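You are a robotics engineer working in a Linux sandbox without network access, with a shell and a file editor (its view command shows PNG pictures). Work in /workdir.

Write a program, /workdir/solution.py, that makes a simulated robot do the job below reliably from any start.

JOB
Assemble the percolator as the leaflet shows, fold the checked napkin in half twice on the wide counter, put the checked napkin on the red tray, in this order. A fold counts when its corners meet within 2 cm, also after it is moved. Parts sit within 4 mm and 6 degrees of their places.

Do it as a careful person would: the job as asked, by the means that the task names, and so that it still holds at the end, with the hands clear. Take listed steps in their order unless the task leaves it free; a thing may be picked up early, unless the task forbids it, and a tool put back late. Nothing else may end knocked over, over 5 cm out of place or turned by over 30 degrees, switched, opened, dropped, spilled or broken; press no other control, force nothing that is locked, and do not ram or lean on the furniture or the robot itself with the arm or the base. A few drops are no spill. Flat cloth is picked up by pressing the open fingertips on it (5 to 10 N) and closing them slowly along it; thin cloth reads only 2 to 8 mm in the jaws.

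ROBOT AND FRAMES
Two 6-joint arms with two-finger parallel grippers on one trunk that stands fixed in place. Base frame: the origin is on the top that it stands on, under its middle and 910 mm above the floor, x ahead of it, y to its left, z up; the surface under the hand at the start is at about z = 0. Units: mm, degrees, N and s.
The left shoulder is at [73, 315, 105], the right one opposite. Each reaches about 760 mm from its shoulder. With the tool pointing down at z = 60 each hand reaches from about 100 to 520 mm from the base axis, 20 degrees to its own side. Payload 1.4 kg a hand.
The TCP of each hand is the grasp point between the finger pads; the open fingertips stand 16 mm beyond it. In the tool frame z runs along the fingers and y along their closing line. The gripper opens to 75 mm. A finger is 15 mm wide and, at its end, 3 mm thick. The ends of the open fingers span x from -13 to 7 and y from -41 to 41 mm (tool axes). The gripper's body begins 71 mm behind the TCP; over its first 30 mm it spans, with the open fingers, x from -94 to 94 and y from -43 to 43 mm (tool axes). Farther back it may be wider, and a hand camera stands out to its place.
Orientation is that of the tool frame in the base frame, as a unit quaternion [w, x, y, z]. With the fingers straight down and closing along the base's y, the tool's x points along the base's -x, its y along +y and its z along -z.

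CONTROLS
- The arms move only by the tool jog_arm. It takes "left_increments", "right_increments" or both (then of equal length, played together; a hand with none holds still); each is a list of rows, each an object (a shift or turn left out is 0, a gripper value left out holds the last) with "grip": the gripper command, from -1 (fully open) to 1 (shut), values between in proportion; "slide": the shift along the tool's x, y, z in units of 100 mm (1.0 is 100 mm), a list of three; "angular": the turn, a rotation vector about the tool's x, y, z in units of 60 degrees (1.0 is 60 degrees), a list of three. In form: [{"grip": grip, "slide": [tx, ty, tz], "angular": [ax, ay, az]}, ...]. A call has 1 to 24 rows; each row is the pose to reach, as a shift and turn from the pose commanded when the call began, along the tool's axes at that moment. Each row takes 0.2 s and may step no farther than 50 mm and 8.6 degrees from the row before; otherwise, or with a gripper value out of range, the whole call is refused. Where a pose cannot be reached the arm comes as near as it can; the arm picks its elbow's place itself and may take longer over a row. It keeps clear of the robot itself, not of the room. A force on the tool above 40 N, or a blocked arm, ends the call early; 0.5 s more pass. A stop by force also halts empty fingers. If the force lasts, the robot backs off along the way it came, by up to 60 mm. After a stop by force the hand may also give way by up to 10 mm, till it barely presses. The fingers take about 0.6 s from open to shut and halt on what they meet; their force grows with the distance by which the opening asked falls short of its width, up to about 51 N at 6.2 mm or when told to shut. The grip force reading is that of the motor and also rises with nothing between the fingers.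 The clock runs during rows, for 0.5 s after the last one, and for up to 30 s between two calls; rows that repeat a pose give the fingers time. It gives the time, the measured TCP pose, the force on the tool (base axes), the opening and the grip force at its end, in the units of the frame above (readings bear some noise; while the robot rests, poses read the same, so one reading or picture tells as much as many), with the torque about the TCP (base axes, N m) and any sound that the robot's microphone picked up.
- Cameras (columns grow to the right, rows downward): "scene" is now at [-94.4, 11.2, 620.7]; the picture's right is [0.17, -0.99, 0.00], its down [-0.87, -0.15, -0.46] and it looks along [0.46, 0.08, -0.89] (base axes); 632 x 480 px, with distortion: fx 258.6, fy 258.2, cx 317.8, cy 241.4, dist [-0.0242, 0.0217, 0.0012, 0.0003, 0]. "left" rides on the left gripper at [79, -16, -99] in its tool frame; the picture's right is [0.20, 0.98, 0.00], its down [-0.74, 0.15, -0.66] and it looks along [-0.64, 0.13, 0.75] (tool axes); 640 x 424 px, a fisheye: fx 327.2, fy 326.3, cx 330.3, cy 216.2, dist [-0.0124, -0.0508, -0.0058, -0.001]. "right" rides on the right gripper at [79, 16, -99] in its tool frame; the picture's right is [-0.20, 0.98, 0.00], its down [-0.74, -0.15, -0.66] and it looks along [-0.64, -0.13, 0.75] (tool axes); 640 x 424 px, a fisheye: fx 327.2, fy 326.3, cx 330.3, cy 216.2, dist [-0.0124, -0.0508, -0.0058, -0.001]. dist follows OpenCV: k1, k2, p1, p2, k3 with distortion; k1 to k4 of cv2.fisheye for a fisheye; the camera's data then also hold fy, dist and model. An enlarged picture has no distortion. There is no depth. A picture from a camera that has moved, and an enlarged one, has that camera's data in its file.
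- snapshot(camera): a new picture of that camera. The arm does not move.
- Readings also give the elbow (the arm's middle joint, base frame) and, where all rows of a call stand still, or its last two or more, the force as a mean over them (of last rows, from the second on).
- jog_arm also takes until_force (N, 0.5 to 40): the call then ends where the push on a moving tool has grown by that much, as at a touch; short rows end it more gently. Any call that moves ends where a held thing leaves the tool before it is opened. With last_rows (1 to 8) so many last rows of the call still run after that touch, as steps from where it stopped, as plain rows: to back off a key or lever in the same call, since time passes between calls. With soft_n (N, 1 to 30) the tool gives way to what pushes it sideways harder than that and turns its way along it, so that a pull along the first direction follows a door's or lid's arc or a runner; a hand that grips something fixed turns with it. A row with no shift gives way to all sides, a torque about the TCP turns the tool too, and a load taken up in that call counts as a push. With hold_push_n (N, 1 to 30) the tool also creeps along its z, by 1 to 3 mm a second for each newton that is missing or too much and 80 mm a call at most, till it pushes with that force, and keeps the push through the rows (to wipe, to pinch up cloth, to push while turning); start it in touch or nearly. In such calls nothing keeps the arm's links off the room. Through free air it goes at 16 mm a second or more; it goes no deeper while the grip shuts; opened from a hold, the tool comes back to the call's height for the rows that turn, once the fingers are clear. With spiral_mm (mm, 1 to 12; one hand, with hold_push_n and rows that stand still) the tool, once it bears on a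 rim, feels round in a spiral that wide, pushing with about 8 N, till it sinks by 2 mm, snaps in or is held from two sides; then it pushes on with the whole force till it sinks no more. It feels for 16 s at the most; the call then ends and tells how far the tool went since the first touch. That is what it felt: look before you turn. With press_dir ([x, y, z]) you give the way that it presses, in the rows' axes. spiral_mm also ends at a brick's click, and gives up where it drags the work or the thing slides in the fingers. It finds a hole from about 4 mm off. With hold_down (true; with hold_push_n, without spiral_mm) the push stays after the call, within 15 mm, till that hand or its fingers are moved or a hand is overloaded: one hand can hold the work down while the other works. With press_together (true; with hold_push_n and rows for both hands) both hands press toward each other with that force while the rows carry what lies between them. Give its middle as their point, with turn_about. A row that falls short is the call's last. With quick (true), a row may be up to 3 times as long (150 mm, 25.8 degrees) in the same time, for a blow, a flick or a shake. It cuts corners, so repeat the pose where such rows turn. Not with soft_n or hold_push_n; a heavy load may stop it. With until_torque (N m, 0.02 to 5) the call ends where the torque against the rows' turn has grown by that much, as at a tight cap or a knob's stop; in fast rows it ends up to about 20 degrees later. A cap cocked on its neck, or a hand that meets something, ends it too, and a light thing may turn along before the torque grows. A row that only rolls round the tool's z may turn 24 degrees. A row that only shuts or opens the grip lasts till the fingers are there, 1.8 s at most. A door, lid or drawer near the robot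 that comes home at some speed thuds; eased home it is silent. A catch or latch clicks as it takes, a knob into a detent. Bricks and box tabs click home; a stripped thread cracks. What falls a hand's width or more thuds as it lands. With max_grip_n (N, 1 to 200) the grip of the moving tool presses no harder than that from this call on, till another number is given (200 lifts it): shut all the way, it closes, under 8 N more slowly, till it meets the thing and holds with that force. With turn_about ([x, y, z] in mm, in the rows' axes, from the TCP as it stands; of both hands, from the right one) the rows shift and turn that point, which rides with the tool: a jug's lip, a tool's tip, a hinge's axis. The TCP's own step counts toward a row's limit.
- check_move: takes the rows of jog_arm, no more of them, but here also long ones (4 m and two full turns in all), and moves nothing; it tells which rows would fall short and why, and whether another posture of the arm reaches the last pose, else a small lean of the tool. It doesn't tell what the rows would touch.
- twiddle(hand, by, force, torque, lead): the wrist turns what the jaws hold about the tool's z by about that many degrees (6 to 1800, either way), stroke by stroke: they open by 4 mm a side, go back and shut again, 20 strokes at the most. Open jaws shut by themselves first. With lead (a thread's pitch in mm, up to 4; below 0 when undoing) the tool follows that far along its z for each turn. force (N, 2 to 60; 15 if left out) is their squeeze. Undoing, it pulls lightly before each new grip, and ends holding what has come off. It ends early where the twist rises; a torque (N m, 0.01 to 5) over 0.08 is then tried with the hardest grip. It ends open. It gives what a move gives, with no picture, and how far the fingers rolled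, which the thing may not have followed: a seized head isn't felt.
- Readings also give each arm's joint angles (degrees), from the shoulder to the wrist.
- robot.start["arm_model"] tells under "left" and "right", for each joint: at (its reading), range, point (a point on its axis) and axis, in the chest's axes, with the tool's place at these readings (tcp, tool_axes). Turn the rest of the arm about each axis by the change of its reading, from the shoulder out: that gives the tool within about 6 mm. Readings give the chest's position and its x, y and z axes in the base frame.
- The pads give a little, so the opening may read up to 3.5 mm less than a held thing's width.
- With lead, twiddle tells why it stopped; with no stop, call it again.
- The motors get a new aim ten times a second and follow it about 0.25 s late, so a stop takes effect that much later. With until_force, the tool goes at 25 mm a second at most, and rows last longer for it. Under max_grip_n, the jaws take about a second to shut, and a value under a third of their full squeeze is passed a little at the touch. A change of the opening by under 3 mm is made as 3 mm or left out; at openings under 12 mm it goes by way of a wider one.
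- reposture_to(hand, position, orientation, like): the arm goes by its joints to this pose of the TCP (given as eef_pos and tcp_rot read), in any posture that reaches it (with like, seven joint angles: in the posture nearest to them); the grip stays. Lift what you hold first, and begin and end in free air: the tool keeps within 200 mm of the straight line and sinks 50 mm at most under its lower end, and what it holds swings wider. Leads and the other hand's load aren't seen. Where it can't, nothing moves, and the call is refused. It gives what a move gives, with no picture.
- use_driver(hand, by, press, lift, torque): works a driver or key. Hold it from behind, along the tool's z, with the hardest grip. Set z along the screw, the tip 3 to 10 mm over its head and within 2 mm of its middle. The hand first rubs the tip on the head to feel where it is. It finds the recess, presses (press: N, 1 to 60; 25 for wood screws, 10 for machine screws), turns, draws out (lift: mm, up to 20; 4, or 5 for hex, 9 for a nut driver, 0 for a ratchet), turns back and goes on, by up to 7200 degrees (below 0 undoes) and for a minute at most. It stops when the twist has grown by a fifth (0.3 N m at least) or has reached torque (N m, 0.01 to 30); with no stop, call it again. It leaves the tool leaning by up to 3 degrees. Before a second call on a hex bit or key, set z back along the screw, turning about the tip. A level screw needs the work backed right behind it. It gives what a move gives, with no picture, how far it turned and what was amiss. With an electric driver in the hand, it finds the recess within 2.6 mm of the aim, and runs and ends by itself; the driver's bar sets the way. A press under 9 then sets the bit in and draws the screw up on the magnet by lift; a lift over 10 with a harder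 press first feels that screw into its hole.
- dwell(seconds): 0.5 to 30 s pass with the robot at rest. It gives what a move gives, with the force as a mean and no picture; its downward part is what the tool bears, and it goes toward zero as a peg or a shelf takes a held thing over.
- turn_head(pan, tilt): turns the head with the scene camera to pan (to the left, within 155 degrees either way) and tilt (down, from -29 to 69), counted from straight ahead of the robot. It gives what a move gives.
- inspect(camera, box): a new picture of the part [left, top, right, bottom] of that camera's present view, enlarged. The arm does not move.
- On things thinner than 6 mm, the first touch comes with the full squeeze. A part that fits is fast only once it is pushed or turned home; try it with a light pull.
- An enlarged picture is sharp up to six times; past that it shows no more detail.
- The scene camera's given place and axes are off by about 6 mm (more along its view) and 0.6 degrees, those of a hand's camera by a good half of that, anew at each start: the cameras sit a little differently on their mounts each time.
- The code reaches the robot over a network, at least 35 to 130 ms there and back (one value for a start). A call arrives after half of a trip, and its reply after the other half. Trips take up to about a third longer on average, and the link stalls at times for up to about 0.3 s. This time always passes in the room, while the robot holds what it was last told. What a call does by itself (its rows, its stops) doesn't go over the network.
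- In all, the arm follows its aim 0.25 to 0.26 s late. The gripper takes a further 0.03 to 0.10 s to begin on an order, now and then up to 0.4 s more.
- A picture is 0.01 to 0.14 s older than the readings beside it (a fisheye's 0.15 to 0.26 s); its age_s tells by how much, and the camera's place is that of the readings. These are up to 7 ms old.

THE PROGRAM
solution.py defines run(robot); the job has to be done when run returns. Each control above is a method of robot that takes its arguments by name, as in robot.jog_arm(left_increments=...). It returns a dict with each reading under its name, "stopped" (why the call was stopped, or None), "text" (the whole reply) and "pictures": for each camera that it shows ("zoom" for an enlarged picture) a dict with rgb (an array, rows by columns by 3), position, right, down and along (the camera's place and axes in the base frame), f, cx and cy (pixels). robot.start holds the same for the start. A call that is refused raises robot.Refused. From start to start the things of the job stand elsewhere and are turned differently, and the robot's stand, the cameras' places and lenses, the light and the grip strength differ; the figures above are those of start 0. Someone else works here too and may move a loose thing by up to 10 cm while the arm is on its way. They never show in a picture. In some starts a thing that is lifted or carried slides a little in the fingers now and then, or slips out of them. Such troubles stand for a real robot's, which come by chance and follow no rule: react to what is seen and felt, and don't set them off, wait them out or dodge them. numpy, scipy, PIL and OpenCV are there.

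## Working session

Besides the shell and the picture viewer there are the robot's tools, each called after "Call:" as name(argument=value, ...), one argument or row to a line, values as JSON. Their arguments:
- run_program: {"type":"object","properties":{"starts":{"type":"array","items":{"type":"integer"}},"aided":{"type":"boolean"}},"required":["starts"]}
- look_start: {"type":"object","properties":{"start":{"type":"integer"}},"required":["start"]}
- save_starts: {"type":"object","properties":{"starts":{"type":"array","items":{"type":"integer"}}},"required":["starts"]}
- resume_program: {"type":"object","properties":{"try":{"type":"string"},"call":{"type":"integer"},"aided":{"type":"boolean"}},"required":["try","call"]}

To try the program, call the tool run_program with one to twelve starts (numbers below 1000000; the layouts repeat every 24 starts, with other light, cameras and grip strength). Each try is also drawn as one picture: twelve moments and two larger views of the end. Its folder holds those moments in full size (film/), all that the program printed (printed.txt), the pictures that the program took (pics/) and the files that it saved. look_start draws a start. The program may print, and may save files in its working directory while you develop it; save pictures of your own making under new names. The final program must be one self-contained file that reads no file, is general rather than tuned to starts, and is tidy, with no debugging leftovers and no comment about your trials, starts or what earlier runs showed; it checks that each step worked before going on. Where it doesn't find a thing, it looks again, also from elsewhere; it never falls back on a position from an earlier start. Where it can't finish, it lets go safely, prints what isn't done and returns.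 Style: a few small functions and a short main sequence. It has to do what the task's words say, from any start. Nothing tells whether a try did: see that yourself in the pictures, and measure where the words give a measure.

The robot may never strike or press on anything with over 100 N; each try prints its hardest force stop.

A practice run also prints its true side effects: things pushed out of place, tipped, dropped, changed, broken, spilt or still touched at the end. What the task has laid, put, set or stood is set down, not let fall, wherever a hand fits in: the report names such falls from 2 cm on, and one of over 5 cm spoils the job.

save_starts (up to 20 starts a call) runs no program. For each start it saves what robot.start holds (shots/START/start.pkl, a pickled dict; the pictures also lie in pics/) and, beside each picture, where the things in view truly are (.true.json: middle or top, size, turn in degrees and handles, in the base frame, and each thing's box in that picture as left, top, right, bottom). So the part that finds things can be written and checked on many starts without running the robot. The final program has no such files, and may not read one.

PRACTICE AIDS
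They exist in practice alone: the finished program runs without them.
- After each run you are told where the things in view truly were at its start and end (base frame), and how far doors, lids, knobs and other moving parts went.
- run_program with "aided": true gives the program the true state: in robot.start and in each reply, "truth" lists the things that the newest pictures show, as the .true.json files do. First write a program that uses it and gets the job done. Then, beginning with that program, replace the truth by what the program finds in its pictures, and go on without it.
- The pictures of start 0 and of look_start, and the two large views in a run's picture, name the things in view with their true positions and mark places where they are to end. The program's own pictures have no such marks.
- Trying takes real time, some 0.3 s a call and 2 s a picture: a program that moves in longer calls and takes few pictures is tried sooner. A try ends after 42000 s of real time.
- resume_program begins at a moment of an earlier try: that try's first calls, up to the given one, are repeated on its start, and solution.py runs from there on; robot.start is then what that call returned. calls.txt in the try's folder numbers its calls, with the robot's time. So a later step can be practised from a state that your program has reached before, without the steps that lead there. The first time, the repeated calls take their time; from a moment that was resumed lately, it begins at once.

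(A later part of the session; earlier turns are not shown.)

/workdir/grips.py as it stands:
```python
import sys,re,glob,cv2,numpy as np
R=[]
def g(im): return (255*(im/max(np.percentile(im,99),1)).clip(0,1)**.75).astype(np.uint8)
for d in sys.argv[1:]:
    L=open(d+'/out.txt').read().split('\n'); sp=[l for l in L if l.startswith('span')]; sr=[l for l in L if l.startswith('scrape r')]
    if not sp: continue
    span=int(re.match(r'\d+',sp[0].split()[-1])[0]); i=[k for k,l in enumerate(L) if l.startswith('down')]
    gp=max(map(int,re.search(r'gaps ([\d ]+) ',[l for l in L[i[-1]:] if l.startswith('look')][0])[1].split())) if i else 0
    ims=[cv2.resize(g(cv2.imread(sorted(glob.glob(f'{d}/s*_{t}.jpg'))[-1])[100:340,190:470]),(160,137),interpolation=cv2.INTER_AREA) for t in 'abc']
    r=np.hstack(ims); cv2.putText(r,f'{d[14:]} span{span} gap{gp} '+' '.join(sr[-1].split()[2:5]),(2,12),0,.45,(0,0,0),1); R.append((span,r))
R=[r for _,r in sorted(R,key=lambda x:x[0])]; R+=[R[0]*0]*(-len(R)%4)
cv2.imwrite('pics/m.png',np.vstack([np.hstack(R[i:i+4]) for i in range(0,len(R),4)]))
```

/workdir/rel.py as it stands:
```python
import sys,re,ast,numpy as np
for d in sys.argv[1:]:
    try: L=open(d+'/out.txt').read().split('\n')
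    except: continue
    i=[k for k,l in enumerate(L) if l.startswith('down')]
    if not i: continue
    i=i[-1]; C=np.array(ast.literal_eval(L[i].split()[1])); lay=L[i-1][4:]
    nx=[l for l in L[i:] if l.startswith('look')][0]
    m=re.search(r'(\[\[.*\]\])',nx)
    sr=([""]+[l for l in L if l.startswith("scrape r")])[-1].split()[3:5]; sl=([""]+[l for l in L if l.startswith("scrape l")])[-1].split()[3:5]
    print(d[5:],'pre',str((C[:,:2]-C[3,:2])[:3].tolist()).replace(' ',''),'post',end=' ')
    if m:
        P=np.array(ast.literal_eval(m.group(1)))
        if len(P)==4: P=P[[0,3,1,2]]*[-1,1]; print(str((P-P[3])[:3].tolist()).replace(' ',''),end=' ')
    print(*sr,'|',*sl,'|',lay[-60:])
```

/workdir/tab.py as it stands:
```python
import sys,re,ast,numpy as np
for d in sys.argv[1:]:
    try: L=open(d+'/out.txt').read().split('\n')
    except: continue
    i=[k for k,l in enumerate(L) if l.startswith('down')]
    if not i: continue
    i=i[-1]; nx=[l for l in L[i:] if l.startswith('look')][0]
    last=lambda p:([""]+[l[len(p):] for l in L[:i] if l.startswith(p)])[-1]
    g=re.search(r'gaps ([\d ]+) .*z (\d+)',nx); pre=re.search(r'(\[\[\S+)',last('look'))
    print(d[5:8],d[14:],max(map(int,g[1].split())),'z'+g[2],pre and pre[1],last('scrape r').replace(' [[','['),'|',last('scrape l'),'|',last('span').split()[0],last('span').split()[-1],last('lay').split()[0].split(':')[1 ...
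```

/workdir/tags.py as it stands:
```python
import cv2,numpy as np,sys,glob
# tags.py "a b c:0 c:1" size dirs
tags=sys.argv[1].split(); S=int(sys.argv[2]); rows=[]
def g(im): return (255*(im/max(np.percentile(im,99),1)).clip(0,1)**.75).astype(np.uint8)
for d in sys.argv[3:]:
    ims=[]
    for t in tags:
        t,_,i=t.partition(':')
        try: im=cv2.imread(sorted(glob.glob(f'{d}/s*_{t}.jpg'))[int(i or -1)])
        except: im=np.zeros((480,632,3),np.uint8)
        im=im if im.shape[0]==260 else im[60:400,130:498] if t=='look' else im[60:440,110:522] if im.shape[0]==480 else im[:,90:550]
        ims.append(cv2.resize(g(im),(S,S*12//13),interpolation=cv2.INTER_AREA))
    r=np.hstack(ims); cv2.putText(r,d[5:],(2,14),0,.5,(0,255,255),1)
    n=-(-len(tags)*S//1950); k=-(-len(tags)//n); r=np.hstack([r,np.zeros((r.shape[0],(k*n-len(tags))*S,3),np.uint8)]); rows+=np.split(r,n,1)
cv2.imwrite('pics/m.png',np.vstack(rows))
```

Call:
run_program(
  starts=[228,229,230,231,232,233,234,235,236,237,238,239],
  aided=true,
)

```text
start 228: the program ran to its end; ended at 732 s after 611 calls; force stops 0; side effects: none; picture: runs/171_start228/film.png
truly, at the start (base frame, mm): percolator middle [433.0, 56.0, 58.0], turned -111.0 degrees; pump stem middle [369.0, 349.0, 56.0], turned -7.0 degrees; coil spring middle [298.0, 301.0, 12.0], turned -7.0 degrees; coffee strainer middle [244.0, 371.0, 22.0], turned -7.0 degrees; spreader disc middle [228.0, 240.0, 10.0], turned -7.0 degrees; percolator lid middle [352.0, 232.0, 24.0], turned -7.0 degrees; checked napkin middle [359.0, -247.0, 0.0], its own corners [[177.0, -76.0, 1.0], [191.0, -419.0, 1.0], [532.0, -411.0, 1.0], [518.0, -68.0, 1.0]], 100% lying open; wide counter top [400.0, -30.0, 0.0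], turned -90.0 degrees; red tray top [302.0, 297.0, 4.0], turned -7.0 degrees; red tray middle [302.0, 297.0, 6.0], turned -7.0 degrees; microwave door middle [481.0, -593.0, 144.0], turned to 0.0 degrees (shut 0.0, open 100.0); microwave time dial middle [236.0, -568.0, 149.0], turned to 0.0 degrees (shut 0.0, open 330.0); microwave stop button middle [258.0, -577.0, 47.0], slid to -0.0 (shut 0.0, open 2.0); microwave start button middle [214.0, -577.0, 47.0], slid to -0.0 (shut 0.0, open 2.0); splint basket middle [630.0, 580.0, 43.0], turned -180.0 degrees; percolator leaflet middle [723.0, 89.0, 133.0], turned -81.0 degrees
truly, at the end (base frame, mm): percolator middle [434.0, 56.0, 58.0], turned -112.0 degrees; percolator lid middle [430.0, 47.0, 129.0], turned -28.0 degrees; checked napkin middle [287.0, 298.0, 8.0], its own corners [[211.0, 219.0, 8.0], [206.0, 218.0, 5.0], [204.0, 222.0, 5.0], [204.0, 222.0, 6.0]], 26% lying open; wide counter top [400.0, -30.0, 0.0], turned -90.0 degrees; red tray top [302.0, 297.0, 4.0], turned -7.0 degrees; microwave time dial middle [236.0, -568.0, 149.0], turned to 0.0 degrees (shut 0.0, open 330.0); red tray middle [302.0, 297.0, 6.0], turned -7.0 degrees; microwave door middle [481.0, -593.0, 144.0], turned to 0.0 degrees (shut 0.0, open 100.0); microwave stop button middle [258.0, -577.0, 47.0], slid to -0.0 (shut 0.0, open 2.0); microwave start button middle [214.0, -577.0, 47.0], slid to -0.0 (shut 0.0, open 2.0)
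truly, parts that move: microwave door turns from 0 (shut) to 100 (open) degrees: 0 at the start, 0 to 0 on the way, 0 at the end; microwave time dial turns from 0 (shut) to 330 (open) degrees: 0 at the start, 0 to 0 on the way, 0 at the end; microwave stop button slides from 0 (shut) to 2 (open) mm: -0 at the start, -0 to -0 on the way, -0 at the end; microwave start button slides from 0 (shut) to 2 (open) mm: -0 at the start, -0 to -0 on the way, -0 at the end; toaster cancel button slides from 0 (shut) to 2 (open) mm: -0 at the start, -0 to -0 on the way, -0 at the end; microwave turntable turns from 0 (shut) to 90 (open) degrees: 0 at the start, 0 to 0 on the way, 0 at the end; toaster browning dial turns from 0 (shut) to 250 (open) degrees: 100 at the start, 100 to 100 on the way, 100 at the end; toaster lever slides from 0 (shut) to 76 (open) mm: -0 at the start, -0 to -0 on the way, -0 at the end

start 229: the program ran to its end; ended at 693 s after 536 calls; force stops 0; side effects: none; picture: runs/171_start229/film.png
truly, at the start (base frame, mm): percolator middle [338.0, 90.0, 58.0], turned 171.0 degrees; pump stem middle [395.0, 305.0, 56.0], turned -78.0 degrees; coil spring middle [327.0, 356.0, 12.0], turned -78.0 degrees; coffee strainer middle [375.0, 429.0, 22.0], turned -78.0 degrees; spreader disc middle [245.0, 402.0, 10.0], turned -78.0 degrees; percolator lid middle [279.0, 283.0, 24.0], turned -78.0 degrees; checked napkin middle [426.0, -171.0, 0.0], its own corners [[266.0, 22.0, 1.0], [237.0, -320.0, 1.0], [577.0, -355.0, 1.0], [606.0, -14.0, 1.0]], 100% lying open; wide counter top [400.0, 70.0, 0.0], turned -90.0 degrees; red tray top [324.0, 351.0, 4.0], turned -78.0 degrees; microwave door middle [481.0, -493.0, 144.0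], turned to 0.0 degrees (shut 0.0, open 100.0); red tray middle [324.0, 351.0, 6.0], turned -78.0 degrees; microwave time dial middle [236.0, -468.0, 149.0], turned to 0.0 degrees (shut 0.0, open 330.0); microwave stop button middle [258.0, -477.0, 47.0], slid to -0.0 (shut 0.0, open 2.0); microwave start button middle [214.0, -477.0, 47.0], slid to -0.0 (shut 0.0, open 2.0); orange t-shirt middle [195.0, 794.0, 2.0], its own corners (two of the hem, then the upper outer ends) [[362.0, 1025.0, 2.0], [29.0, 1025.0, 2.0], [-57.0, 679.0, 3.0], [447.0, 679.0, 3.0]], the middle of its top edge [195.0, 591.0, 2.0], 100% lying open; microwave turntable middle [472.0, -663.0, 49.0], turned to 0.0 degrees (shut 0.0, open 90.0)
truly, at the end (base frame, mm): percolator middle [340.0, 90.0, 58.0], turned 170.0 degrees; percolator lid middle [330.0, 91.0, 129.0], turned -127.0 degrees; checked napkin middle [331.0, 328.0, 9.0], its own corners [[425.0, 282.0, 26.0], [418.0, 274.0, 5.0], [412.0, 272.0, 5.0], [396.0, 268.0, 22.0]], 23% lying open; wide counter top [400.0, 70.0, 0.0], turned -90.0 degrees; red tray top [324.0, 351.0, 4.0], turned -78.0 degrees; microwave time dial middle [236.0, -468.0, 149.0], turned to 0.0 degrees (shut 0.0, open 330.0); microwave door middle [481.0, -493.0, 144.0], turned to 0.0 degrees (shut 0.0, open 100.0); microwave stop button middle [258.0, -477.0, 47.0], slid to -0.0 (shut 0.0, open 2.0); red tray middle [324.0, 351.0, 6.0], turned -78.0 degrees; microwave start button middle [214.0, -477.0, 47.0], slid to -0.0 (shut 0.0, open 2.0); glass dish middle [425.0, -678.0, 296.0], turned 180.0 degrees
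truly, parts that move: microwave door turns from 0 (shut) to 100 (open) degrees: 0 at the start, 0 to 0 on the way, 0 at the end; microwave time dial turns from 0 (shut) to 330 (open) degrees: 0 at the start, 0 to 0 on the way, 0 at the end; microwave stop button slides from 0 (shut) to 2 (open) mm: -0 at the start, -0 to -0 on the way, -0 at the end; microwave start button slides from 0 (shut) to 2 (open) mm: -0 at the start, -0 to -0 on the way, -0 at the end; microwave turntable turns from 0 (shut) to 90 (open) degrees: 0 at the start, 0 to 0 on the way, 0 at the end; toaster cancel button slides from 0 (shut) to 2 (open) mm: -0 at the start, -0 to -0 on the way, -0 at the end; toaster browning dial turns from 0 (shut) to 250 (open) degrees: 100 at the start, 100 to 100 on the way, 100 at the end; toaster lever slides from 0 (shut) to 76 (open) mm: -0 at the start, -0 to -0 on the way, -0 at the end

start 230: the program ran to its end; ended at 733 s after 601 calls; force stops 0; side effects: none; picture: runs/171_start230/film.png
truly, at the start (base frame, mm): percolator middle [438.0, 12.0, 58.0], turned 94.0 degrees; pump stem middle [498.0, 330.0, 56.0], turned 14.0 degrees; coil spring middle [449.0, 260.0, 12.0], turned 14.0 degrees; coffee strainer middle [374.0, 305.0, 22.0], turned 14.0 degrees; spreader disc middle [406.0, 177.0, 10.0], turned 14.0 degrees; percolator lid middle [524.0, 215.0, 24.0], turned 14.0 degrees; checked napkin middle [421.0, -301.0, 0.0], its own corners [[258.0, -111.0, 1.0], [235.0, -453.0, 1.0], [575.0, -483.0, 1.0], [599.0, -141.0, 1.0]], 100% lying open; wide counter top [400.0, -30.0, 0.0], turned -90.0 degrees; red tray top [454.0, 257.0, 4.0], turned 14.0 degrees; red tray middle [454.0, 257.0, 6.0], turned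 14.0 degrees; microwave door middle [481.0, -593.0, 144.0], turned to 0.0 degrees (shut 0.0, open 100.0); microwave time dial middle [236.0, -568.0, 149.0], turned to 0.0 degrees (shut 0.0, open 330.0); microwave stop button middle [258.0, -577.0, 47.0], slid to -0.0 (shut 0.0, open 2.0); microwave start button middle [214.0, -577.0, 47.0], slid to -0.0 (shut 0.0, open 2.0); splint basket middle [630.0, 580.0, 43.0], turned -180.0 degrees; percolator leaflet middle [737.0, -13.0, 133.0], turned -90.0 degrees
truly, at the end (base frame, mm): percolator middle [439.0, 12.0, 58.0], turned 94.0 degrees; percolator lid middle [438.0, 21.0, 129.0], turned -5.0 degrees; checked napkin middle [450.0, 246.0, 7.0], its own corners [[401.0, 151.0, 7.0], [389.0, 148.0, 5.0], [385.0, 150.0, 6.0], [386.0, 158.0, 7.0]], 27% lying open; wide counter top [400.0, -30.0, 0.0], turned -90.0 degrees; red tray top [454.0, 253.0, 4.0], turned 14.0 degrees; microwave time dial middle [236.0, -568.0, 149.0], turned to 0.0 degrees (shut 0.0, open 330.0); red tray middle [454.0, 253.0, 6.0], turned 14.0 degrees; microwave door middle [481.0, -593.0, 144.0], turned to 0.0 degrees (shut 0.0, open 100.0); microwave stop button middle [258.0, -577.0, 47.0], slid to -0.0 (shut 0.0, open 2.0); microwave start button middle [214.0, -577.0, 47.0], slid to -0.0 (shut 0.0, open 2.0)
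truly, parts that move: microwave door turns from 0 (shut) to 100 (open) degrees: 0 at the start, 0 to 0 on the way, 0 at the end; microwave time dial turns from 0 (shut) to 330 (open) degrees: 0 at the start, 0 to 0 on the way, 0 at the end; microwave stop button slides from 0 (shut) to 2 (open) mm: -0 at the start, -0 to -0 on the way, -0 at the end; microwave start button slides from 0 (shut) to 2 (open) mm: -0 at the start, -0 to -0 on the way, -0 at the end; toaster cancel button slides from 0 (shut) to 2 (open) mm: -0 at the start, -0 to -0 on the way, -0 at the end; microwave turntable turns from 0 (shut) to 90 (open) degrees: 0 at the start, 0 to 0 on the way, 0 at the end; toaster browning dial turns from 0 (shut) to 250 (open) degrees: 100 at the start, 100 to 100 on the way, 100 at the end; front bar stool seat turns from -90 (shut) to 90 (open) degrees: 0 at the start, 0 to 0 on the way, 0 at the end
Trying again: stopped in row 8 (left hand): the held thing left the tool; the commanded pose is now the measured one

start 231: the program ran to its end; ended at 632 s after 522 calls; force stops 0; side effects: none; picture: runs/171_start231/film.png
truly, at the start (base frame, mm): percolator middle [431.0, 76.0, 58.0], turned 178.0 degrees; pump stem middle [247.0, 307.0, 56.0], turned -166.0 degrees; coil spring middle [296.0, 377.0, 12.0], turned -166.0 degrees; coffee strainer middle [371.0, 331.0, 22.0], turned -166.0 degrees; spreader disc middle [340.0, 459.0, 10.0], turned -166.0 degrees; percolator lid middle [222.0, 422.0, 24.0], turned -166.0 degrees; checked napkin middle [406.0, -187.0, 0.0], its own corners [[267.0, 22.0, 1.0], [203.0, -315.0, 1.0], [537.0, -386.0, 1.0], [602.0, -49.0, 1.0]], 100% lying open; wide counter top [400.0,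 70.0, 0.0], turned -90.0 degrees; red tray top [292.0, 380.0, 4.0], turned -166.0 degrees; red tray middle [292.0, 380.0, 6.0], turned -166.0 degrees; microwave door middle [481.0, -493.0, 144.0], turned to 0.0 degrees (shut 0.0, open 100.0); microwave time dial middle [236.0, -468.0, 149.0], turned to 0.0 degrees (shut 0.0, open 330.0); microwave stop button middle [258.0, -477.0, 47.0], slid to -0.0 (shut 0.0, open 2.0); microwave start button middle [214.0, -477.0, 47.0], slid to -0.0 (shut 0.0, open 2.0); orange t-shirt middle [195.0, 794.0, 2.0], its own corners (two of the hem, then the upper outer ends) [[362.0, 1025.0, 2.0], [29.0, 1025.0, 2.0], [-57.0, 679.0, 3.0], [447.0, 679.0, 3.0]], the middle of its top edge [195.0, 591.0, 2.0], 100% lying open; microwave turntable middle [472.0, -663.0, 49.0], turned to 0.0 degrees (shut 0.0, open 90.0)
truly, at the end (base frame, mm): percolator middle [431.0, 77.0, 58.0], turned 178.0 degrees; percolator lid middle [421.0, 77.0, 129.0], turned 89.0 degrees; checked napkin middle [285.0, 386.0, 10.0], its own corners [[254.0, 290.0, 8.0], [261.0, 277.0, 5.0], [252.0, 275.0, 5.0], [251.0, 292.0, 15.0]], 27% lying open; wide counter top [400.0, 70.0, 0.0], turned -90.0 degrees; red tray top [292.0, 380.0, 4.0], turned -166.0 degrees; microwave time dial middle [236.0, -468.0, 149.0], turned to 0.0 degrees (shut 0.0, open 330.0); microwave door middle [481.0, -493.0, 144.0], turned to 0.0 degrees (shut 0.0, open 100.0); microwave stop button middle [258.0, -477.0, 47.0], slid to -0.0 (shut 0.0, open 2.0); red tray middle [292.0, 380.0, 6.0], turned -166.0 degrees; microwave start button middle [214.0, -477.0, 47.0], slid to -0.0 (shut 0.0, open 2.0); glass dish middle [425.0, -678.0, 296.0], turned 180.0 degrees
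truly, parts that move: microwave door turns from 0 (shut) to 100 (open) degrees: 0 at the start, 0 to 0 on the way, 0 at the end; microwave time dial turns from 0 (shut) to 330 (open) degrees: 0 at the start, 0 to 0 on the way, 0 at the end; microwave stop button slides from 0 (shut) to 2 (open) mm: -0 at the start, -0 to -0 on the way, -0 at the end; microwave start button slides from 0 (shut) to 2 (open) mm: -0 at the start, -0 to -0 on the way, -0 at the end; microwave turntable turns from 0 (shut) to 90 (open) degrees: 0 at the start, 0 to 0 on the way, 0 at the end; toaster cancel button slides from 0 (shut) to 2 (open) mm: -0 at the start, -0 to -0 on the way, -0 at the end; toaster lever slides from 0 (shut) to 76 (open) mm: -0 at the start, -0 to -0 on the way, -0 at the end; toaster browning dial turns from 0 (shut) to 250 (open) degrees: 100 at the start, 100 to 100 on the way, 100 at the end

start 232: the program ran to its end; ended at 791 s after 608 calls; force stops 0; side effects: none; picture: runs/171_start232/film.png
truly, at the start (base frame, mm): percolator middle [419.0, 35.0, 58.0], turned -173.0 degrees; pump stem middle [414.0, 209.0, 56.0], turned -82.0 degrees; coil spring middle [350.0, 265.0, 12.0], turned -82.0 degrees; coffee strainer middle [403.0, 335.0, 22.0], turned -82.0 degrees; spreader disc middle [272.0, 317.0, 10.0], turned -82.0 degrees; percolator lid middle [296.0, 195.0, 24.0], turned -82.0 degrees; checked napkin middle [323.0, -234.0, 0.0], its own corners [[143.0, -59.0, 1.0], [152.0, -402.0, 1.0], [494.0, -401.0, 1.0], [485.0, -58.0, 1.0]], 100% lying open; wide counter top [350.0, -30.0, 0.0], turned -90.0 degrees; red tray top [346.0, 261.0, 4.0], turned -82.0 degrees; red tray middle [346.0, 261.0, 6.0], turned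 -82.0 degrees; microwave door middle [431.0, -593.0, 144.0], turned to 0.0 degrees (shut 0.0, open 100.0); percolator leaflet middle [646.0, 113.0, 133.0], turned -83.0 degrees; microwave time dial middle [186.0, -568.0, 149.0], turned to 0.0 degrees (shut 0.0, open 330.0); microwave stop button middle [208.0, -577.0, 47.0], slid to -0.0 (shut 0.0, open 2.0); splint basket middle [580.0, 580.0, 43.0], turned -180.0 degrees; microwave start button middle [164.0, -577.0, 47.0], slid to -0.0 (shut 0.0, open 2.0)
truly, at the end (base frame, mm): percolator middle [418.0, 35.0, 58.0], turned -174.0 degrees; percolator lid middle [409.0, 34.0, 129.0], turned -98.0 degrees; checked napkin middle [339.0, 268.0, 10.0], its own corners [[267.0, 188.0, 12.0], [260.0, 188.0, 5.0], [255.0, 192.0, 6.0], [262.0, 196.0, 15.0]], 26% lying open; wide counter top [350.0, -30.0, 0.0], turned -90.0 degrees; red tray top [346.0, 260.0, 4.0], turned -82.0 degrees; microwave time dial middle [186.0, -568.0, 149.0], turned to 0.0 degrees (shut 0.0, open 330.0); red tray middle [346.0, 260.0, 6.0], turned -82.0 degrees; microwave door middle [431.0, -593.0, 144.0], turned to 0.0 degrees (shut 0.0, open 100.0); microwave stop button middle [208.0, -577.0, 47.0], slid to -0.0 (shut 0.0, open 2.0)
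truly, parts that move: microwave door turns from 0 (shut) to 100 (open) degrees: 0 at the start, 0 to 0 on the way, 0 at the end; microwave time dial turns from 0 (shut) to 330 (open) degrees: 0 at the start, 0 to 0 on the way, 0 at the end; microwave stop button slides from 0 (shut) to 2 (open) mm: -0 at the start, -0 to -0 on the way, -0 at the end; microwave start button slides from 0 (shut) to 2 (open) mm: -0 at the start, -0 to -0 on the way, -0 at the end; microwave turntable turns from 0 (shut) to 90 (open) degrees: 0 at the start, 0 to 0 on the way, 0 at the end; toaster cancel button slides from 0 (shut) to 2 (open) mm: -0 at the start, -0 to -0 on the way, -0 at the end; back bar stool seat turns from -90 (shut) to 90 (open) degrees: 0 at the start, 0 to 0 on the way, 0 at the end; toaster browning dial turns from 0 (shut) to 250 (open) degrees: 100 at the start, 100 to 100 on the way, 100 at the end
Trying again: stopped in row 8 (left hand): the held thing left the tool; the commanded pose is now the measured one

start 233: the program ran to its end; ended at 756 s after 613 calls; force stops 0; side effects: none; picture: runs/171_start233/film.png
truly, at the start (base frame, mm): percolator middle [354.0, 130.0, 58.0], turned -171.0 degrees; pump stem middle [406.0, 272.0, 56.0], turned -91.0 degrees; coil spring middle [351.0, 337.0, 12.0], turned -91.0 degrees; coffee strainer middle [414.0, 398.0, 22.0], turned -91.0 degrees; spreader disc middle [282.0, 400.0, 10.0], turned -91.0 degrees; percolator lid middle [288.0, 276.0, 24.0], turned -91.0 degrees; checked napkin middle [415.0, -180.0, 0.0], its own corners [[209.0, -39.0, 1.0], [275.0, -375.0, 1.0], [612.0, -316.0, 1.0], [545.0, 21.0, 1.0]], 100% lying open; wide counter top [400.0, 70.0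, 0.0], turned -90.0 degrees; red tray top [347.0, 333.0, 4.0], turned -91.0 degrees; red tray middle [347.0, 333.0, 6.0], turned -91.0 degrees; microwave door middle [481.0, -493.0, 144.0], turned to 0.0 degrees (shut 0.0, open 100.0); microwave time dial middle [236.0, -468.0, 149.0], turned to 0.0 degrees (shut 0.0, open 330.0); microwave stop button middle [258.0, -477.0, 47.0], slid to -0.0 (shut 0.0, open 2.0); microwave start button middle [214.0, -477.0, 47.0], slid to -0.0 (shut 0.0, open 2.0); percolator leaflet middle [708.0, 161.0, 133.0], turned -84.0 degrees; microwave turntable middle [472.0, -663.0, 49.0], turned to 0.0 degrees (shut 0.0, open 90.0)
truly, at the end (base frame, mm): percolator middle [354.0, 134.0, 58.0], turned -172.0 degrees; percolator lid middle [344.0, 132.0, 129.0], turned -116.0 degrees; checked napkin middle [326.0, 320.0, 8.0], its own corners [[248.0, 247.0, 15.0], [250.0, 239.0, 5.0], [242.0, 244.0, 6.0], [249.0, 246.0, 15.0]], 26% lying open; wide counter top [400.0, 70.0, 0.0], turned -90.0 degrees; red tray top [347.0, 333.0, 4.0], turned -91.0 degrees; microwave time dial middle [236.0, -468.0, 149.0], turned to 0.0 degrees (shut 0.0, open 330.0); microwave door middle [481.0, -493.0, 144.0], turned to 0.0 degrees (shut 0.0, open 100.0); microwave stop button middle [258.0, -477.0, 47.0], slid to -0.0 (shut 0.0, open 2.0); red tray middle [347.0, 333.0, 6.0], turned -91.0 degrees; microwave start button middle [214.0, -477.0, 47.0], slid to -0.0 (shut 0.0, open 2.0); glass dish middle [425.0, -678.0, 296.0], turned 180.0 degrees
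truly, parts that move: microwave door turns from 0 (shut) to 100 (open) degrees: 0 at the start, 0 to 0 on the way, 0 at the end; microwave time dial turns from 0 (shut) to 330 (open) degrees: 0 at the start, 0 to 0 on the way, 0 at the end; microwave stop button slides from 0 (shut) to 2 (open) mm: -0 at the start, -0 to -0 on the way, -0 at the end; microwave start button slides from 0 (shut) to 2 (open) mm: -0 at the start, -0 to -0 on the way, -0 at the end; microwave turntable turns from 0 (shut) to 90 (open) degrees: 0 at the start, 0 to 0 on the way, 0 at the end; toaster cancel button slides from 0 (shut) to 2 (open) mm: -0 at the start, -0 to -0 on the way, -0 at the end; toaster browning dial turns from 0 (shut) to 250 (open) degrees: 100 at the start, 100 to 100 on the way, 100 at the end; toaster lever slides from 0 (shut) to 76 (open) mm: -0 at the start, -0 to -0 on the way, -0 at the end

start 234: the program ran to its end; ended at 640 s after 504 calls; force stops 0; side effects: none; picture: runs/171_start234/film.png
truly, at the start (base frame, mm): percolator middle [439.0, 66.0, 58.0], turned 9.0 degrees; pump stem middle [260.0, 223.0, 56.0], turned -161.0 degrees; coil spring middle [303.0, 296.0, 12.0], turned -161.0 degrees; coffee strainer middle [381.0, 257.0, 22.0], turned -161.0 degrees; spreader disc middle [339.0, 382.0, 10.0], turned -161.0 degrees; percolator lid middle [224.0, 335.0, 24.0], turned -161.0 degrees; checked napkin middle [376.0, -256.0, 0.0], its own corners [[175.0, -107.0, 1.0], [229.0, -446.0, 1.0], [568.0, -398.0, 1.0], [513.0, -60.0, 1.0]], 100% lying open; wide counter top [400.0, 20.0, 0.0], turned -90.0 degrees; red tray top [297.0, 299.0, 4.0], turned -161.0 degrees; red tray middle [297.0, 299.0, 6.0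], turned -161.0 degrees; microwave door middle [481.0, -543.0, 144.0], turned to 0.0 degrees (shut 0.0, open 100.0); microwave time dial middle [236.0, -518.0, 149.0], turned to 0.0 degrees (shut 0.0, open 330.0); microwave stop button middle [258.0, -527.0, 47.0], slid to -0.0 (shut 0.0, open 2.0); percolator leaflet middle [680.0, 210.0, 133.0], turned -99.0 degrees; microwave start button middle [214.0, -527.0, 47.0], slid to -0.0 (shut 0.0, open 2.0); splint basket middle [630.0, 630.0, 43.0], turned -180.0 degrees
truly, at the end (base frame, mm): percolator middle [439.0, 65.0, 58.0], turned 9.0 degrees; percolator lid middle [448.0, 67.0, 129.0], turned 111.0 degrees; checked napkin middle [268.0, 289.0, 9.0], its own corners [[225.0, 184.0, 12.0], [229.0, 193.0, 5.0], [219.0, 194.0, 5.0], [219.0, 189.0, 13.0]], 26% lying open; wide counter top [400.0, 20.0, 0.0], turned -90.0 degrees; red tray top [297.0, 299.0, 4.0], turned -161.0 degrees; microwave time dial middle [236.0, -518.0, 149.0], turned to 0.0 degrees (shut 0.0, open 330.0); microwave door middle [481.0, -543.0, 144.0], turned to 0.0 degrees (shut 0.0, open 100.0); red tray middle [297.0, 299.0, 6.0], turned -161.0 degrees; microwave stop button middle [258.0, -527.0, 47.0], slid to -0.0 (shut 0.0, open 2.0); microwave start button middle [214.0, -527.0, 47.0], slid to -0.0 (shut 0.0, open 2.0); glass dish middle [425.0, -728.0, 296.0], turned 180.0 degrees
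truly, parts that move: microwave door turns from 0 (shut) to 100 (open) degrees: 0 at the start, 0 to 0 on the way, 0 at the end; microwave time dial turns from 0 (shut) to 330 (open) degrees: 0 at the start, 0 to 0 on the way, 0 at the end; microwave stop button slides from 0 (shut) to 2 (open) mm: -0 at the start, -0 to -0 on the way, -0 at the end; microwave start button slides from 0 (shut) to 2 (open) mm: -0 at the start, -0 to -0 on the way, -0 at the end; microwave turntable turns from 0 (shut) to 90 (open) degrees: 0 at the start, 0 to 0 on the way, 0 at the end; toaster cancel button slides from 0 (shut) to 2 (open) mm: -0 at the start, -0 to -0 on the way, -0 at the end; toaster browning dial turns from 0 (shut) to 250 (open) degrees: 100 at the start, 100 to 100 on the way, 100 at the end

start 235: the program ran to its end; ended at 647 s after 535 calls; force stops 0; side effects: none; picture: runs/171_start235/film.png
truly, at the start (base frame, mm): percolator middle [388.0, 103.0, 58.0], turned 166.0 degrees; pump stem middle [425.0, 286.0, 56.0], turned -82.0 degrees; coil spring middle [360.0, 342.0, 12.0], turned -82.0 degrees; coffee strainer middle [413.0, 412.0, 22.0], turned -82.0 degrees; spreader disc middle [282.0, 393.0, 10.0], turned -82.0 degrees; percolator lid middle [308.0, 271.0, 24.0], turned -82.0 degrees; checked napkin middle [341.0, -131.0, 0.0], its own corners [[161.0, 43.0, 1.0], [171.0, -301.0, 1.0], [512.0, -297.0, 1.0], [503.0, 46.0, 1.0]], 100% lying open; wide counter top [400.0, 70.0, 0.0], turned -90.0 degrees; red tray top [357.0, 337.0, 4.0], turned -82.0 degrees; red tray middle [357.0, 337.0, 6.0], turned -82.0 degrees; microwave door middle [481.0, -493.0, 144.0], turned to 0.0 degrees (shut 0.0, open 100.0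); microwave time dial middle [236.0, -468.0, 149.0], turned to 0.0 degrees (shut 0.0, open 330.0); microwave stop button middle [258.0, -477.0, 47.0], slid to -0.0 (shut 0.0, open 2.0); percolator leaflet middle [654.0, 266.0, 133.0], turned -99.0 degrees; microwave start button middle [214.0, -477.0, 47.0], slid to -0.0 (shut 0.0, open 2.0); microwave turntable middle [472.0, -663.0, 49.0], turned to 0.0 degrees (shut 0.0, open 90.0)
truly, at the end (base frame, mm): percolator middle [388.0, 104.0, 58.0], turned 166.0 degrees; percolator lid middle [379.0, 106.0, 129.0], turned -106.0 degrees; checked napkin middle [350.0, 353.0, 11.0], its own corners [[280.0, 284.0, 8.0], [269.0, 276.0, 5.0], [264.0, 284.0, 5.0], [279.0, 283.0, 18.0]], 25% lying open; red tray top [357.0, 337.0, 4.0], turned -82.0 degrees; microwave time dial middle [236.0, -468.0, 149.0], turned to 0.0 degrees (shut 0.0, open 330.0); microwave door middle [481.0, -493.0, 144.0], turned to 0.0 degrees (shut 0.0, open 100.0); microwave stop button middle [258.0, -477.0, 47.0], slid to -0.0 (shut 0.0, open 2.0); red tray middle [357.0, 337.0, 6.0], turned -82.0 degrees; microwave start button middle [214.0, -477.0, 47.0], slid to -0.0 (shut 0.0, open 2.0); glass dish middle [425.0, -678.0, 296.0], turned 180.0 degrees; percolator leaflet middle [654.0, 266.0, 133.0], turned -99.0 degrees
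truly, parts that move: microwave door turns from 0 (shut) to 100 (open) degrees: 0 at the start, 0 to 0 on the way, 0 at the end; microwave time dial turns from 0 (shut) to 330 (open) degrees: 0 at the start, 0 to 0 on the way, 0 at the end; microwave stop button slides from 0 (shut) to 2 (open) mm: -0 at the start, -0 to -0 on the way, -0 at the end; microwave start button slides from 0 (shut) to 2 (open) mm: -0 at the start, -0 to -0 on the way, -0 at the end; microwave turntable turns from 0 (shut) to 90 (open) degrees: 0 at the start, 0 to 0 on the way, 0 at the end; toaster cancel button slides from 0 (shut) to 2 (open) mm: -0 at the start, -0 to -0 on the way, -0 at the end; toaster browning dial turns from 0 (shut) to 250 (open) degrees: 100 at the start, 100 to 100 on the way, 100 at the end
Trying again: stopped in row 6 (left hand): the held thing left the tool; the commanded pose is now the measured one

start 236: the program ran to its end; ended at 687 s after 537 calls; force stops 0; side effects: none; picture: runs/171_start236/film.png
truly, at the start (base frame, mm): percolator middle [371.0, 115.0, 58.0], turned -5.0 degrees; pump stem middle [443.0, 285.0, 56.0], turned -95.0 degrees; coil spring middle [392.0, 354.0, 12.0], turned -95.0 degrees; coffee strainer middle [459.0, 410.0, 22.0], turned -95.0 degrees; spreader disc middle [328.0, 421.0, 10.0], turned -95.0 degrees; percolator lid middle [325.0, 297.0, 24.0], turned -95.0 degrees; checked napkin middle [362.0, -205.0, 0.0], its own corners [[216.0, -2.0, 1.0], [164.0, -341.0, 1.0], [500.0, -399.0, 1.0], [553.0, -60.0, 1.0]], 100% lying open; wide counter top [400.0, 70.0, 0.0], turned -90.0 degrees; red tray top [388.0, 350.0, 4.0], turned -95.0 degrees; red tray middle [388.0, 350.0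, 6.0], turned -95.0 degrees; microwave door middle [481.0, -493.0, 144.0], turned to 0.0 degrees (shut 0.0, open 100.0); microwave time dial middle [236.0, -468.0, 149.0], turned to 0.0 degrees (shut 0.0, open 330.0); microwave stop button middle [258.0, -477.0, 47.0], slid to -0.0 (shut 0.0, open 2.0); microwave start button middle [214.0, -477.0, 47.0], slid to -0.0 (shut 0.0, open 2.0); percolator leaflet middle [692.0, 249.0, 133.0], turned -83.0 degrees; microwave turntable middle [472.0, -663.0, 49.0], turned to 0.0 degrees (shut 0.0, open 90.0)
truly, at the end (base frame, mm): percolator middle [373.0, 116.0, 58.0], turned -6.0 degrees; percolator lid middle [383.0, 115.0, 129.0], turned -126.0 degrees; checked napkin middle [390.0, 361.0, 9.0], its own corners [[315.0, 281.0, 8.0], [316.0, 275.0, 5.0], [313.0, 278.0, 5.0], [308.0, 284.0, 6.0]], 26% lying open; wide counter top [400.0, 70.0, 0.0], turned -90.0 degrees; red tray top [388.0, 350.0, 4.0], turned -95.0 degrees; microwave time dial middle [236.0, -468.0, 149.0], turned to 0.0 degrees (shut 0.0, open 330.0); microwave door middle [481.0, -493.0, 144.0], turned to 0.0 degrees (shut 0.0, open 100.0); microwave stop button middle [258.0, -477.0, 47.0], slid to -0.0 (shut 0.0, open 2.0); microwave start button middle [214.0, -477.0, 47.0], slid to -0.0 (shut 0.0, open 2.0); red tray middle [388.0, 350.0, 6.0], turned -95.0 degrees; glass dish middle [425.0, -678.0, 296.0], turned 180.0 degrees
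truly, parts that move: microwave door turns from 0 (shut) to 100 (open) degrees: 0 at the start, 0 to 0 on the way, 0 at the end; microwave time dial turns from 0 (shut) to 330 (open) degrees: 0 at the start, 0 to 0 on the way, 0 at the end; microwave stop button slides from 0 (shut) to 2 (open) mm: -0 at the start, -0 to -0 on the way, -0 at the end; microwave start button slides from 0 (shut) to 2 (open) mm: -0 at the start, -0 to -0 on the way, -0 at the end; microwave turntable turns from 0 (shut) to 90 (open) degrees: 0 at the start, 0 to 0 on the way, 0 at the end; toaster cancel button slides from 0 (shut) to 2 (open) mm: -0 at the start, -0 to -0 on the way, -0 at the end; toaster lever slides from 0 (shut) to 76 (open) mm: -0 at the start, -0 to -0 on the way, -0 at the end; toaster browning dial turns from 0 (shut) to 250 (open) degrees: 100 at the start, 100 to 100 on the way, 100 at the end
Trying again: the spreader disc is not where it was seen

start 237: the program ran to its end; ended at 723 s after 574 calls; force stops 0; side effects: none; picture: runs/171_start237/film.png
truly, at the start (base frame, mm): percolator middle [325.0, 61.0, 58.0], turned -16.0 degrees; pump stem middle [387.0, 220.0, 56.0], turned -103.0 degrees; coil spring middle [347.0, 295.0, 12.0], turned -103.0 degrees; coffee strainer middle [421.0, 341.0, 22.0], turned -103.0 degrees; spreader disc middle [293.0, 371.0, 10.0], turned -103.0 degrees; percolator lid middle [273.0, 248.0, 24.0], turned -103.0 degrees; checked napkin middle [341.0, -267.0, 0.0], its own corners [[171.0, -83.0, 1.0], [161.0, -426.0, 1.0], [502.0, -443.0, 1.0], [512.0, -100.0, 1.0]], 100% lying open; wide counter top [400.0, -30.0, 0.0], turned -90.0 degrees; red tray top [342.0, 292.0, 4.0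], turned -103.0 degrees; red tray middle [342.0, 292.0, 6.0], turned -103.0 degrees; microwave door middle [481.0, -593.0, 144.0], turned to 0.0 degrees (shut 0.0, open 100.0); microwave time dial middle [236.0, -568.0, 149.0], turned to 0.0 degrees (shut 0.0, open 330.0); microwave stop button middle [258.0, -577.0, 47.0], slid to -0.0 (shut 0.0, open 2.0); microwave start button middle [214.0, -577.0, 47.0], slid to -0.0 (shut 0.0, open 2.0); percolator leaflet middle [683.0, 84.0, 133.0], turned -89.0 degrees; splint basket middle [630.0, 580.0, 43.0], turned -180.0 degrees
truly, at the end (base frame, mm): percolator middle [325.0, 61.0, 58.0], turned -16.0 degrees; percolator lid middle [334.0, 58.0, 129.0], turned -159.0 degrees; checked napkin middle [334.0, 295.0, 10.0], its own corners [[255.0, 212.0, 6.0], [266.0, 226.0, 5.0], [257.0, 227.0, 5.0], [256.0, 211.0, 15.0]], 27% lying open; wide counter top [400.0, -30.0, 0.0], turned -90.0 degrees; red tray top [344.0, 285.0, 4.0], turned -103.0 degrees; microwave time dial middle [236.0, -568.0, 149.0], turned to 0.0 degrees (shut 0.0, open 330.0); red tray middle [344.0, 285.0, 6.0], turned -103.0 degrees; microwave door middle [481.0, -593.0, 144.0], turned to 0.0 degrees (shut 0.0, open 100.0); microwave stop button middle [258.0, -577.0, 47.0], slid to -0.0 (shut 0.0, open 2.0); microwave start button middle [214.0, -577.0, 47.0], slid to -0.0 (shut 0.0, open 2.0)
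truly, parts that move: microwave door turns from 0 (shut) to 100 (open) degrees: 0 at the start, 0 to 0 on the way, 0 at the end; microwave time dial turns from 0 (shut) to 330 (open) degrees: 0 at the start, 0 to 0 on the way, 0 at the end; microwave stop button slides from 0 (shut) to 2 (open) mm: -0 at the start, -0 to -0 on the way, -0 at the end; microwave start button slides from 0 (shut) to 2 (open) mm: -0 at the start, -0 to -0 on the way, -0 at the end; toaster cancel button slides from 0 (shut) to 2 (open) mm: -0 at the start, -0 to -0 on the way, -0 at the end; toaster lever slides from 0 (shut) to 76 (open) mm: -0 at the start, -0 to -0 on the way, -0 at the end; toaster browning dial turns from 0 (shut) to 250 (open) degrees: 100 at the start, 100 to 100 on the way, 100 at the end; microwave turntable turns from 0 (shut) to 90 (open) degrees: 0 at the start, 0 to 0 on the way, 0 at the end

start 238: the program ran to its end; ended at 655 s after 508 calls; force stops 0; side effects: none; picture: runs/171_start238/film.png
truly, at the start (base frame, mm): percolator middle [402.0, 104.0, 58.0], turned -158.0 degrees; pump stem middle [337.0, 450.0, 56.0], turned 35.0 degrees; coil spring middle [316.0, 368.0, 12.0], turned 35.0 degrees; coffee strainer middle [230.0, 383.0, 22.0], turned 35.0 degrees; spreader disc middle [305.0, 275.0, 10.0], turned 35.0 degrees; percolator lid middle [403.0, 352.0, 24.0], turned 35.0 degrees; checked napkin middle [356.0, -162.0, 0.0], its own corners [[171.0, 7.0, 1.0], [190.0, -336.0, 1.0], [531.0, -324.0, 1.0], [513.0, 19.0, 1.0]], 100% lying open; wide counter top [400.0, 70.0, 0.0], turned -90.0 degrees; red tray top [322.0, 367.0, 4.0], turned 35.0 degrees; microwave door middle [481.0, -493.0, 144.0], turned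 to 0.0 degrees (shut 0.0, open 100.0); red tray middle [322.0, 367.0, 6.0], turned 35.0 degrees; microwave time dial middle [236.0, -468.0, 149.0], turned to 0.0 degrees (shut 0.0, open 330.0); microwave stop button middle [258.0, -477.0, 47.0], slid to -0.0 (shut 0.0, open 2.0); microwave start button middle [214.0, -477.0, 47.0], slid to -0.0 (shut 0.0, open 2.0); orange t-shirt middle [195.0, 794.0, 2.0], its own corners (two of the hem, then the upper outer ends) [[362.0, 1025.0, 2.0], [29.0, 1025.0, 2.0], [-57.0, 679.0, 3.0], [447.0, 679.0, 3.0]], the middle of its top edge [195.0, 591.0, 2.0], 100% lying open; microwave turntable middle [472.0, -663.0, 49.0], turned to 0.0 degrees (shut 0.0, open 90.0)
truly, at the end (base frame, mm): percolator middle [403.0, 103.0, 58.0], turned -158.0 degrees; percolator lid middle [394.0, 100.0, 129.0], turned -5.0 degrees; checked napkin middle [310.0, 347.0, 9.0], its own corners [[284.0, 240.0, 14.0], [290.0, 239.0, 5.0], [283.0, 242.0, 5.0], [281.0, 241.0, 15.0]], 26% lying open; red tray top [322.0, 367.0, 4.0], turned 35.0 degrees; microwave time dial middle [236.0, -468.0, 149.0], turned to 0.0 degrees (shut 0.0, open 330.0); microwave door middle [481.0, -493.0, 144.0], turned to 0.0 degrees (shut 0.0, open 100.0); red tray middle [322.0, 367.0, 6.0], turned 35.0 degrees; microwave stop button middle [258.0, -477.0, 47.0], slid to -0.0 (shut 0.0, open 2.0); microwave start button middle [214.0, -477.0, 47.0], slid to -0.0 (shut 0.0, open 2.0); glass dish middle [425.0, -678.0, 296.0], turned 180.0 degrees
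truly, parts that move: microwave door turns from 0 (shut) to 100 (open) degrees: 0 at the start, 0 to 0 on the way, 0 at the end; microwave time dial turns from 0 (shut) to 330 (open) degrees: 0 at the start, 0 to 0 on the way, 0 at the end; microwave stop button slides from 0 (shut) to 2 (open) mm: -0 at the start, -0 to -0 on the way, -0 at the end; microwave start button slides from 0 (shut) to 2 (open) mm: -0 at the start, -0 to -0 on the way, -0 at the end; microwave turntable turns from 0 (shut) to 90 (open) degrees: 0 at the start, 0 to 0 on the way, 0 at the end; toaster cancel button slides from 0 (shut) to 2 (open) mm: -0 at the start, -0 to -0 on the way, -0 at the end; toaster lever slides from 0 (shut) to 76 (open) mm: -0 at the start, -0 to -0 on the way, -0 at the end; toaster browning dial turns from 0 (shut) to 250 (open) degrees: 100 at the start, 100 to 100 on the way, 100 at the end

start 239: the program ran to its end; ended at 728 s after 595 calls; force stops 0; side effects: none; picture: runs/171_start239/film.png
truly, at the start (base frame, mm): percolator middle [350.0, 80.0, 58.0], turned 179.0 degrees; pump stem middle [251.0, 299.0, 56.0], turned 170.0 degrees; coil spring middle [323.0, 344.0, 12.0], turned 170.0 degrees; coffee strainer middle [374.0, 272.0, 22.0], turned 170.0 degrees; spreader disc middle [396.0, 403.0, 10.0], turned 170.0 degrees; percolator lid middle [272.0, 415.0, 24.0], turned 170.0 degrees; checked napkin middle [400.0, -146.0, 0.0], its own corners [[220.0, 28.0, 1.0], [229.0, -316.0, 1.0], [571.0, -312.0, 1.0], [562.0, 31.0, 1.0]], 100% lying open; wide counter top [400.0, 70.0, 0.0], turned -90.0 degrees; red tray top [320.0, 348.0, 4.0], turned 170.0 degrees; red tray middle [320.0, 348.0, 6.0], turned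 170.0 degrees; microwave door middle [481.0, -493.0, 144.0], turned to 0.0 degrees (shut 0.0, open 100.0); microwave time dial middle [236.0, -468.0, 149.0], turned to 0.0 degrees (shut 0.0, open 330.0); microwave stop button middle [258.0, -477.0, 47.0], slid to -0.0 (shut 0.0, open 2.0); microwave start button middle [214.0, -477.0, 47.0], slid to -0.0 (shut 0.0, open 2.0); percolator leaflet middle [717.0, 97.0, 133.0], turned -101.0 degrees; microwave turntable middle [472.0, -663.0, 49.0], turned to 0.0 degrees (shut 0.0, open 90.0)
truly, at the end (base frame, mm): percolator middle [350.0, 79.0, 58.0], turned 179.0 degrees; percolator lid middle [340.0, 79.0, 129.0], turned 103.0 degrees; checked napkin middle [302.0, 343.0, 8.0], its own corners [[208.0, 299.0, 10.0], [210.0, 277.0, 5.0], [206.0, 284.0, 6.0], [214.0, 291.0, 15.0]], 27% lying open; wide counter top [400.0, 70.0, 0.0], turned -90.0 degrees; red tray top [320.0, 348.0, 4.0], turned 170.0 degrees; microwave time dial middle [236.0, -468.0, 149.0], turned to 0.0 degrees (shut 0.0, open 330.0); microwave door middle [481.0, -493.0, 144.0], turned to 0.0 degrees (shut 0.0, open 100.0); microwave stop button middle [258.0, -477.0, 47.0], slid to -0.0 (shut 0.0, open 2.0); red tray middle [320.0, 348.0, 6.0], turned 170.0 degrees; microwave start button middle [214.0, -477.0, 47.0], slid to -0.0 (shut 0.0, open 2.0); glass dish middle [425.0, -678.0, 296.0], turned 180.0 degrees
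truly, parts that move: microwave door turns from 0 (shut) to 100 (open) degrees: 0 at the start, 0 to 0 on the way, 0 at the end; microwave time dial turns from 0 (shut) to 330 (open) degrees: 0 at the start, 0 to 0 on the way, 0 at the end; microwave stop button slides from 0 (shut) to 2 (open) mm: -0 at the start, -0 to -0 on the way, -0 at the end; microwave start button slides from 0 (shut) to 2 (open) mm: -0 at the start, -0 to -0 on the way, -0 at the end; microwave turntable turns from 0 (shut) to 90 (open) degrees: 0 at the start, 0 to 0 on the way, 0 at the end; toaster cancel button slides from 0 (shut) to 2 (open) mm: -0 at the start, -0 to -0 on the way, -0 at the end; toaster browning dial turns from 0 (shut) to 250 (open) degrees: 100 at the start, 100 to 100 on the way, 100 at the end; toaster lever slides from 0 (shut) to 76 (open) mm: -0 at the start, -0 to -0 on the way, -0 at the end
```

```bash
cd /workdir; python3 tab.py runs/171_*; python3 rel.py runs/171_* | cut -c10-75,96-; grep -c "scrape" runs/171_*/out.txt | cut -d: -f2 | tr '\n' ' '; python3 grips.py runs/171_*; cp pics/m.png pics/m1.png;  python3 tags.py "C L:1 R d:0 d:1 p:1 z y" 240 runs/171_start229 runs/171_start23[1579];  python3 -c "
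import cv2,numpy as np
cv2.imwrite('pics/m.png',np.vstack([cv2.imread('pics/%s.png'%n) for n in ('m1','m')]))"
```

```text
171 228 11 z32 [[-4,4],[-6,8]]  [6,0,(-19,12,3),(-22,21,2)] 1.80 55[-7,-1,12],[-8,-1,-2]] |  [4,7,(-36,6,3),(-44,29,-13)] 1.80 27 | 121 140+1.2 244,32
171 229 38 z44 [[-8,9],[-8,-1]]  [7,4,(-20,10,6),(-25,23,6)] 2.20 44[-2,-2,10],[4,-2,14]] |  [5,5,(-34,3,4),(-53,29,-6)] 1.70 27 | 95+-0.4 112+0.7 247,40
171 230 15 z26 [[-6,5],[-7,8]]  [8,2,(-21,13,3),(-20,23,2)] 2.20 53[0,-3,6],[-4,-3,-3]] |  [6,6,(-35,21,-1),(-69,54,-11)] 1.50 36 | 102+0.8 125+1.1 234,36
171 231 23 z37 [[-9,1],[-11,1]]  [7,1,(-17,11,2),(-20,22,2)] 1.90 55[-3,-3,8],[2,-3,11]] |  [5,5,(-36,4,4),(-72,39,-9)] 1.90 40 | 91 115+1.1 229,16
171 232 12 z24 [[-6,3],[-7,4]]  [7,1,(-16,11,3),(-14,21,2)] 2.20 46[-5,-3,12],[-1,-3,13]] |  [6,5,(-35,16,0),(-73,50,-11)] 1.90 37 | 86+0.3 101+1.6 234,37
171 233 14 z29 [[-10,6],[-12,-1]]  [5,0,(-22,14,1),(-25,26,2)] 2.30 55[-6,-3,8],[2,-3,13]] |  [4,6,(-24,6,2),(-40,17,-5)] 1.80 35 | 105 140+2.1 239,37
171 234 13 z23 [[-9,5],[-10,1]]  [6,2,(-21,13,2),(-16,23,2)] 2.60 50[-2,-3,8],[3,-3,12]] |  [4,6,(-31,10,2),(-60,41,-9)] 2.10 47 | 96+0.4 110+1.0 239,28
171 235 20 z27 [[-7,7],[-9,2]]  [5,2,(-23,11,2),(-27,23,1)] 2.70 51[-3,-2,6],[-1,-3,12]] |  [5,7,(-31,8,5),(-60,38,-8)] 1.70 41 | 98+-0.9 126+1.3 226,0
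171 236 18 z29 [[-5,4],[-6,4]]  [6,0,(-24,14,1),(-26,24,2)] 1.90 54[-3,-4,4],[-2,-3,-5]] |  [5,6,(-33,4,5),(-43,18,-4)] 1.90 40 | 99+-1.1 124+0.8 235,21
171 237 25 z27 [[-8,2],[-11,-1]]  [6,2,(-17,10,4),(-18,21,3)] 2.10 46[-7,-4,-6],[4,-4,-4]] |  [6,5,(-34,9,2),(-75,50,-15)] 1.90 42 | 80 91+1.3 216,61
171 238 16 z32 [[-8,9],[-8,2]]  [6,-1,(-24,14,-1),(-25,25,-1)] 1.70 53[-9,-4,14],[-1,-3,15]] |  [4,6,(-33,4,5),(-62,27,-8)] 2.00 43 | 74+-0.3 112+1.5 242,28
171 239 18 z29 [[-5,6],[-6,4]]  [6,2,(-17,11,3),(-20,22,3)] 2.20 45[-1,-2,7],[-1,-3,10]] |  [4,5,(-30,6,4),(-56,31,-7)] 1.80 41 | 106+0.6 124+1.4 227,12
228 pre [[-21,16],[-16,12],[-4,-3]] post [[-5,4],[5,2],[-4,-2]] 1.@266:244,32 +2@270:155,12 +2@262:26,14=4,0
229 pre [[-30,13],[-32,9],[-11,-7]] post [[-14,16],[-11,26],[-11,-7 | +2@269:247,40 +2@269:159,25 +2@251:32,17=10,-1
230 pre [[-29,5],[-26,3],[-3,-2]] post [[-12,9],[-2,9],[-6,-2]] 2.@276:234,36 -5@272:164,25 -5@258:28,17=-1,16
231 pre [[-13,11],[-15,8],[-8,1]] post [[-1,10],[-2,5],[-9,0]] 1.9274:229,16 +1@277:158,4 +1@277:16,20=-5,-3
232 pre [[-17,13],[-18,10],[-7,-3]] post [[-1,-1],[-1,-1],[-7,-3]] -5@271:234,37 -2@276:155,15 -2@269:20,14=-1,-12
233 pre [[-20,15],[-23,8],[-11,-6]] post [[-6,3],[-8,2],[-10,-5]] +3@276:239,37 +2@274:162,25 +2@258:24,15=12,18
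234 pre [[-13,10],[-15,8],[-9,-3]] post [[-2,-2],[-1,-3],[-9,-3]] +4@283:239,28 +6@286:159,13 +6@286:15,17=-6,-15
235 pre [[-24,3],[-27,5],[-7,-5]] post [[-14,-1],[-17,-2],[-9,-5]] -1@282:226,0 -0@283:158,-5 -0@273:22,18=4,-0
236 pre [[-12,20],[-8,16],[-4,-4]] post [[0,13],[8,7],[-4,-4]] 1.9275:235,21 -1@275:158,12 -1@267:19,-5=3,-22
237 pre [[-15,4],[-18,-6],[-9,1]] post [[3,-19],[-3,-22],[-8,1]] 27,38 -2@295:14,17=-18,-27 -5@301:151,46 -5@296:24,17=-9,-24
238 pre [[-15,19],[-18,13],[-7,-5]] post [[-4,3],[-1,5],[-7,-5]] 16@268:242,28 +9@273:155,11 +9@265:25,9=2,-20
239 pre [[-17,10],[-18,11],[-7,-4]] post [[-4,10],[-4,7],[-8,-5]] -3@282:227,12 -1@285:156,0 -1@283:22,18=2,-6
3 2 2 2 2 3 2 2 2 3 2 2 
```

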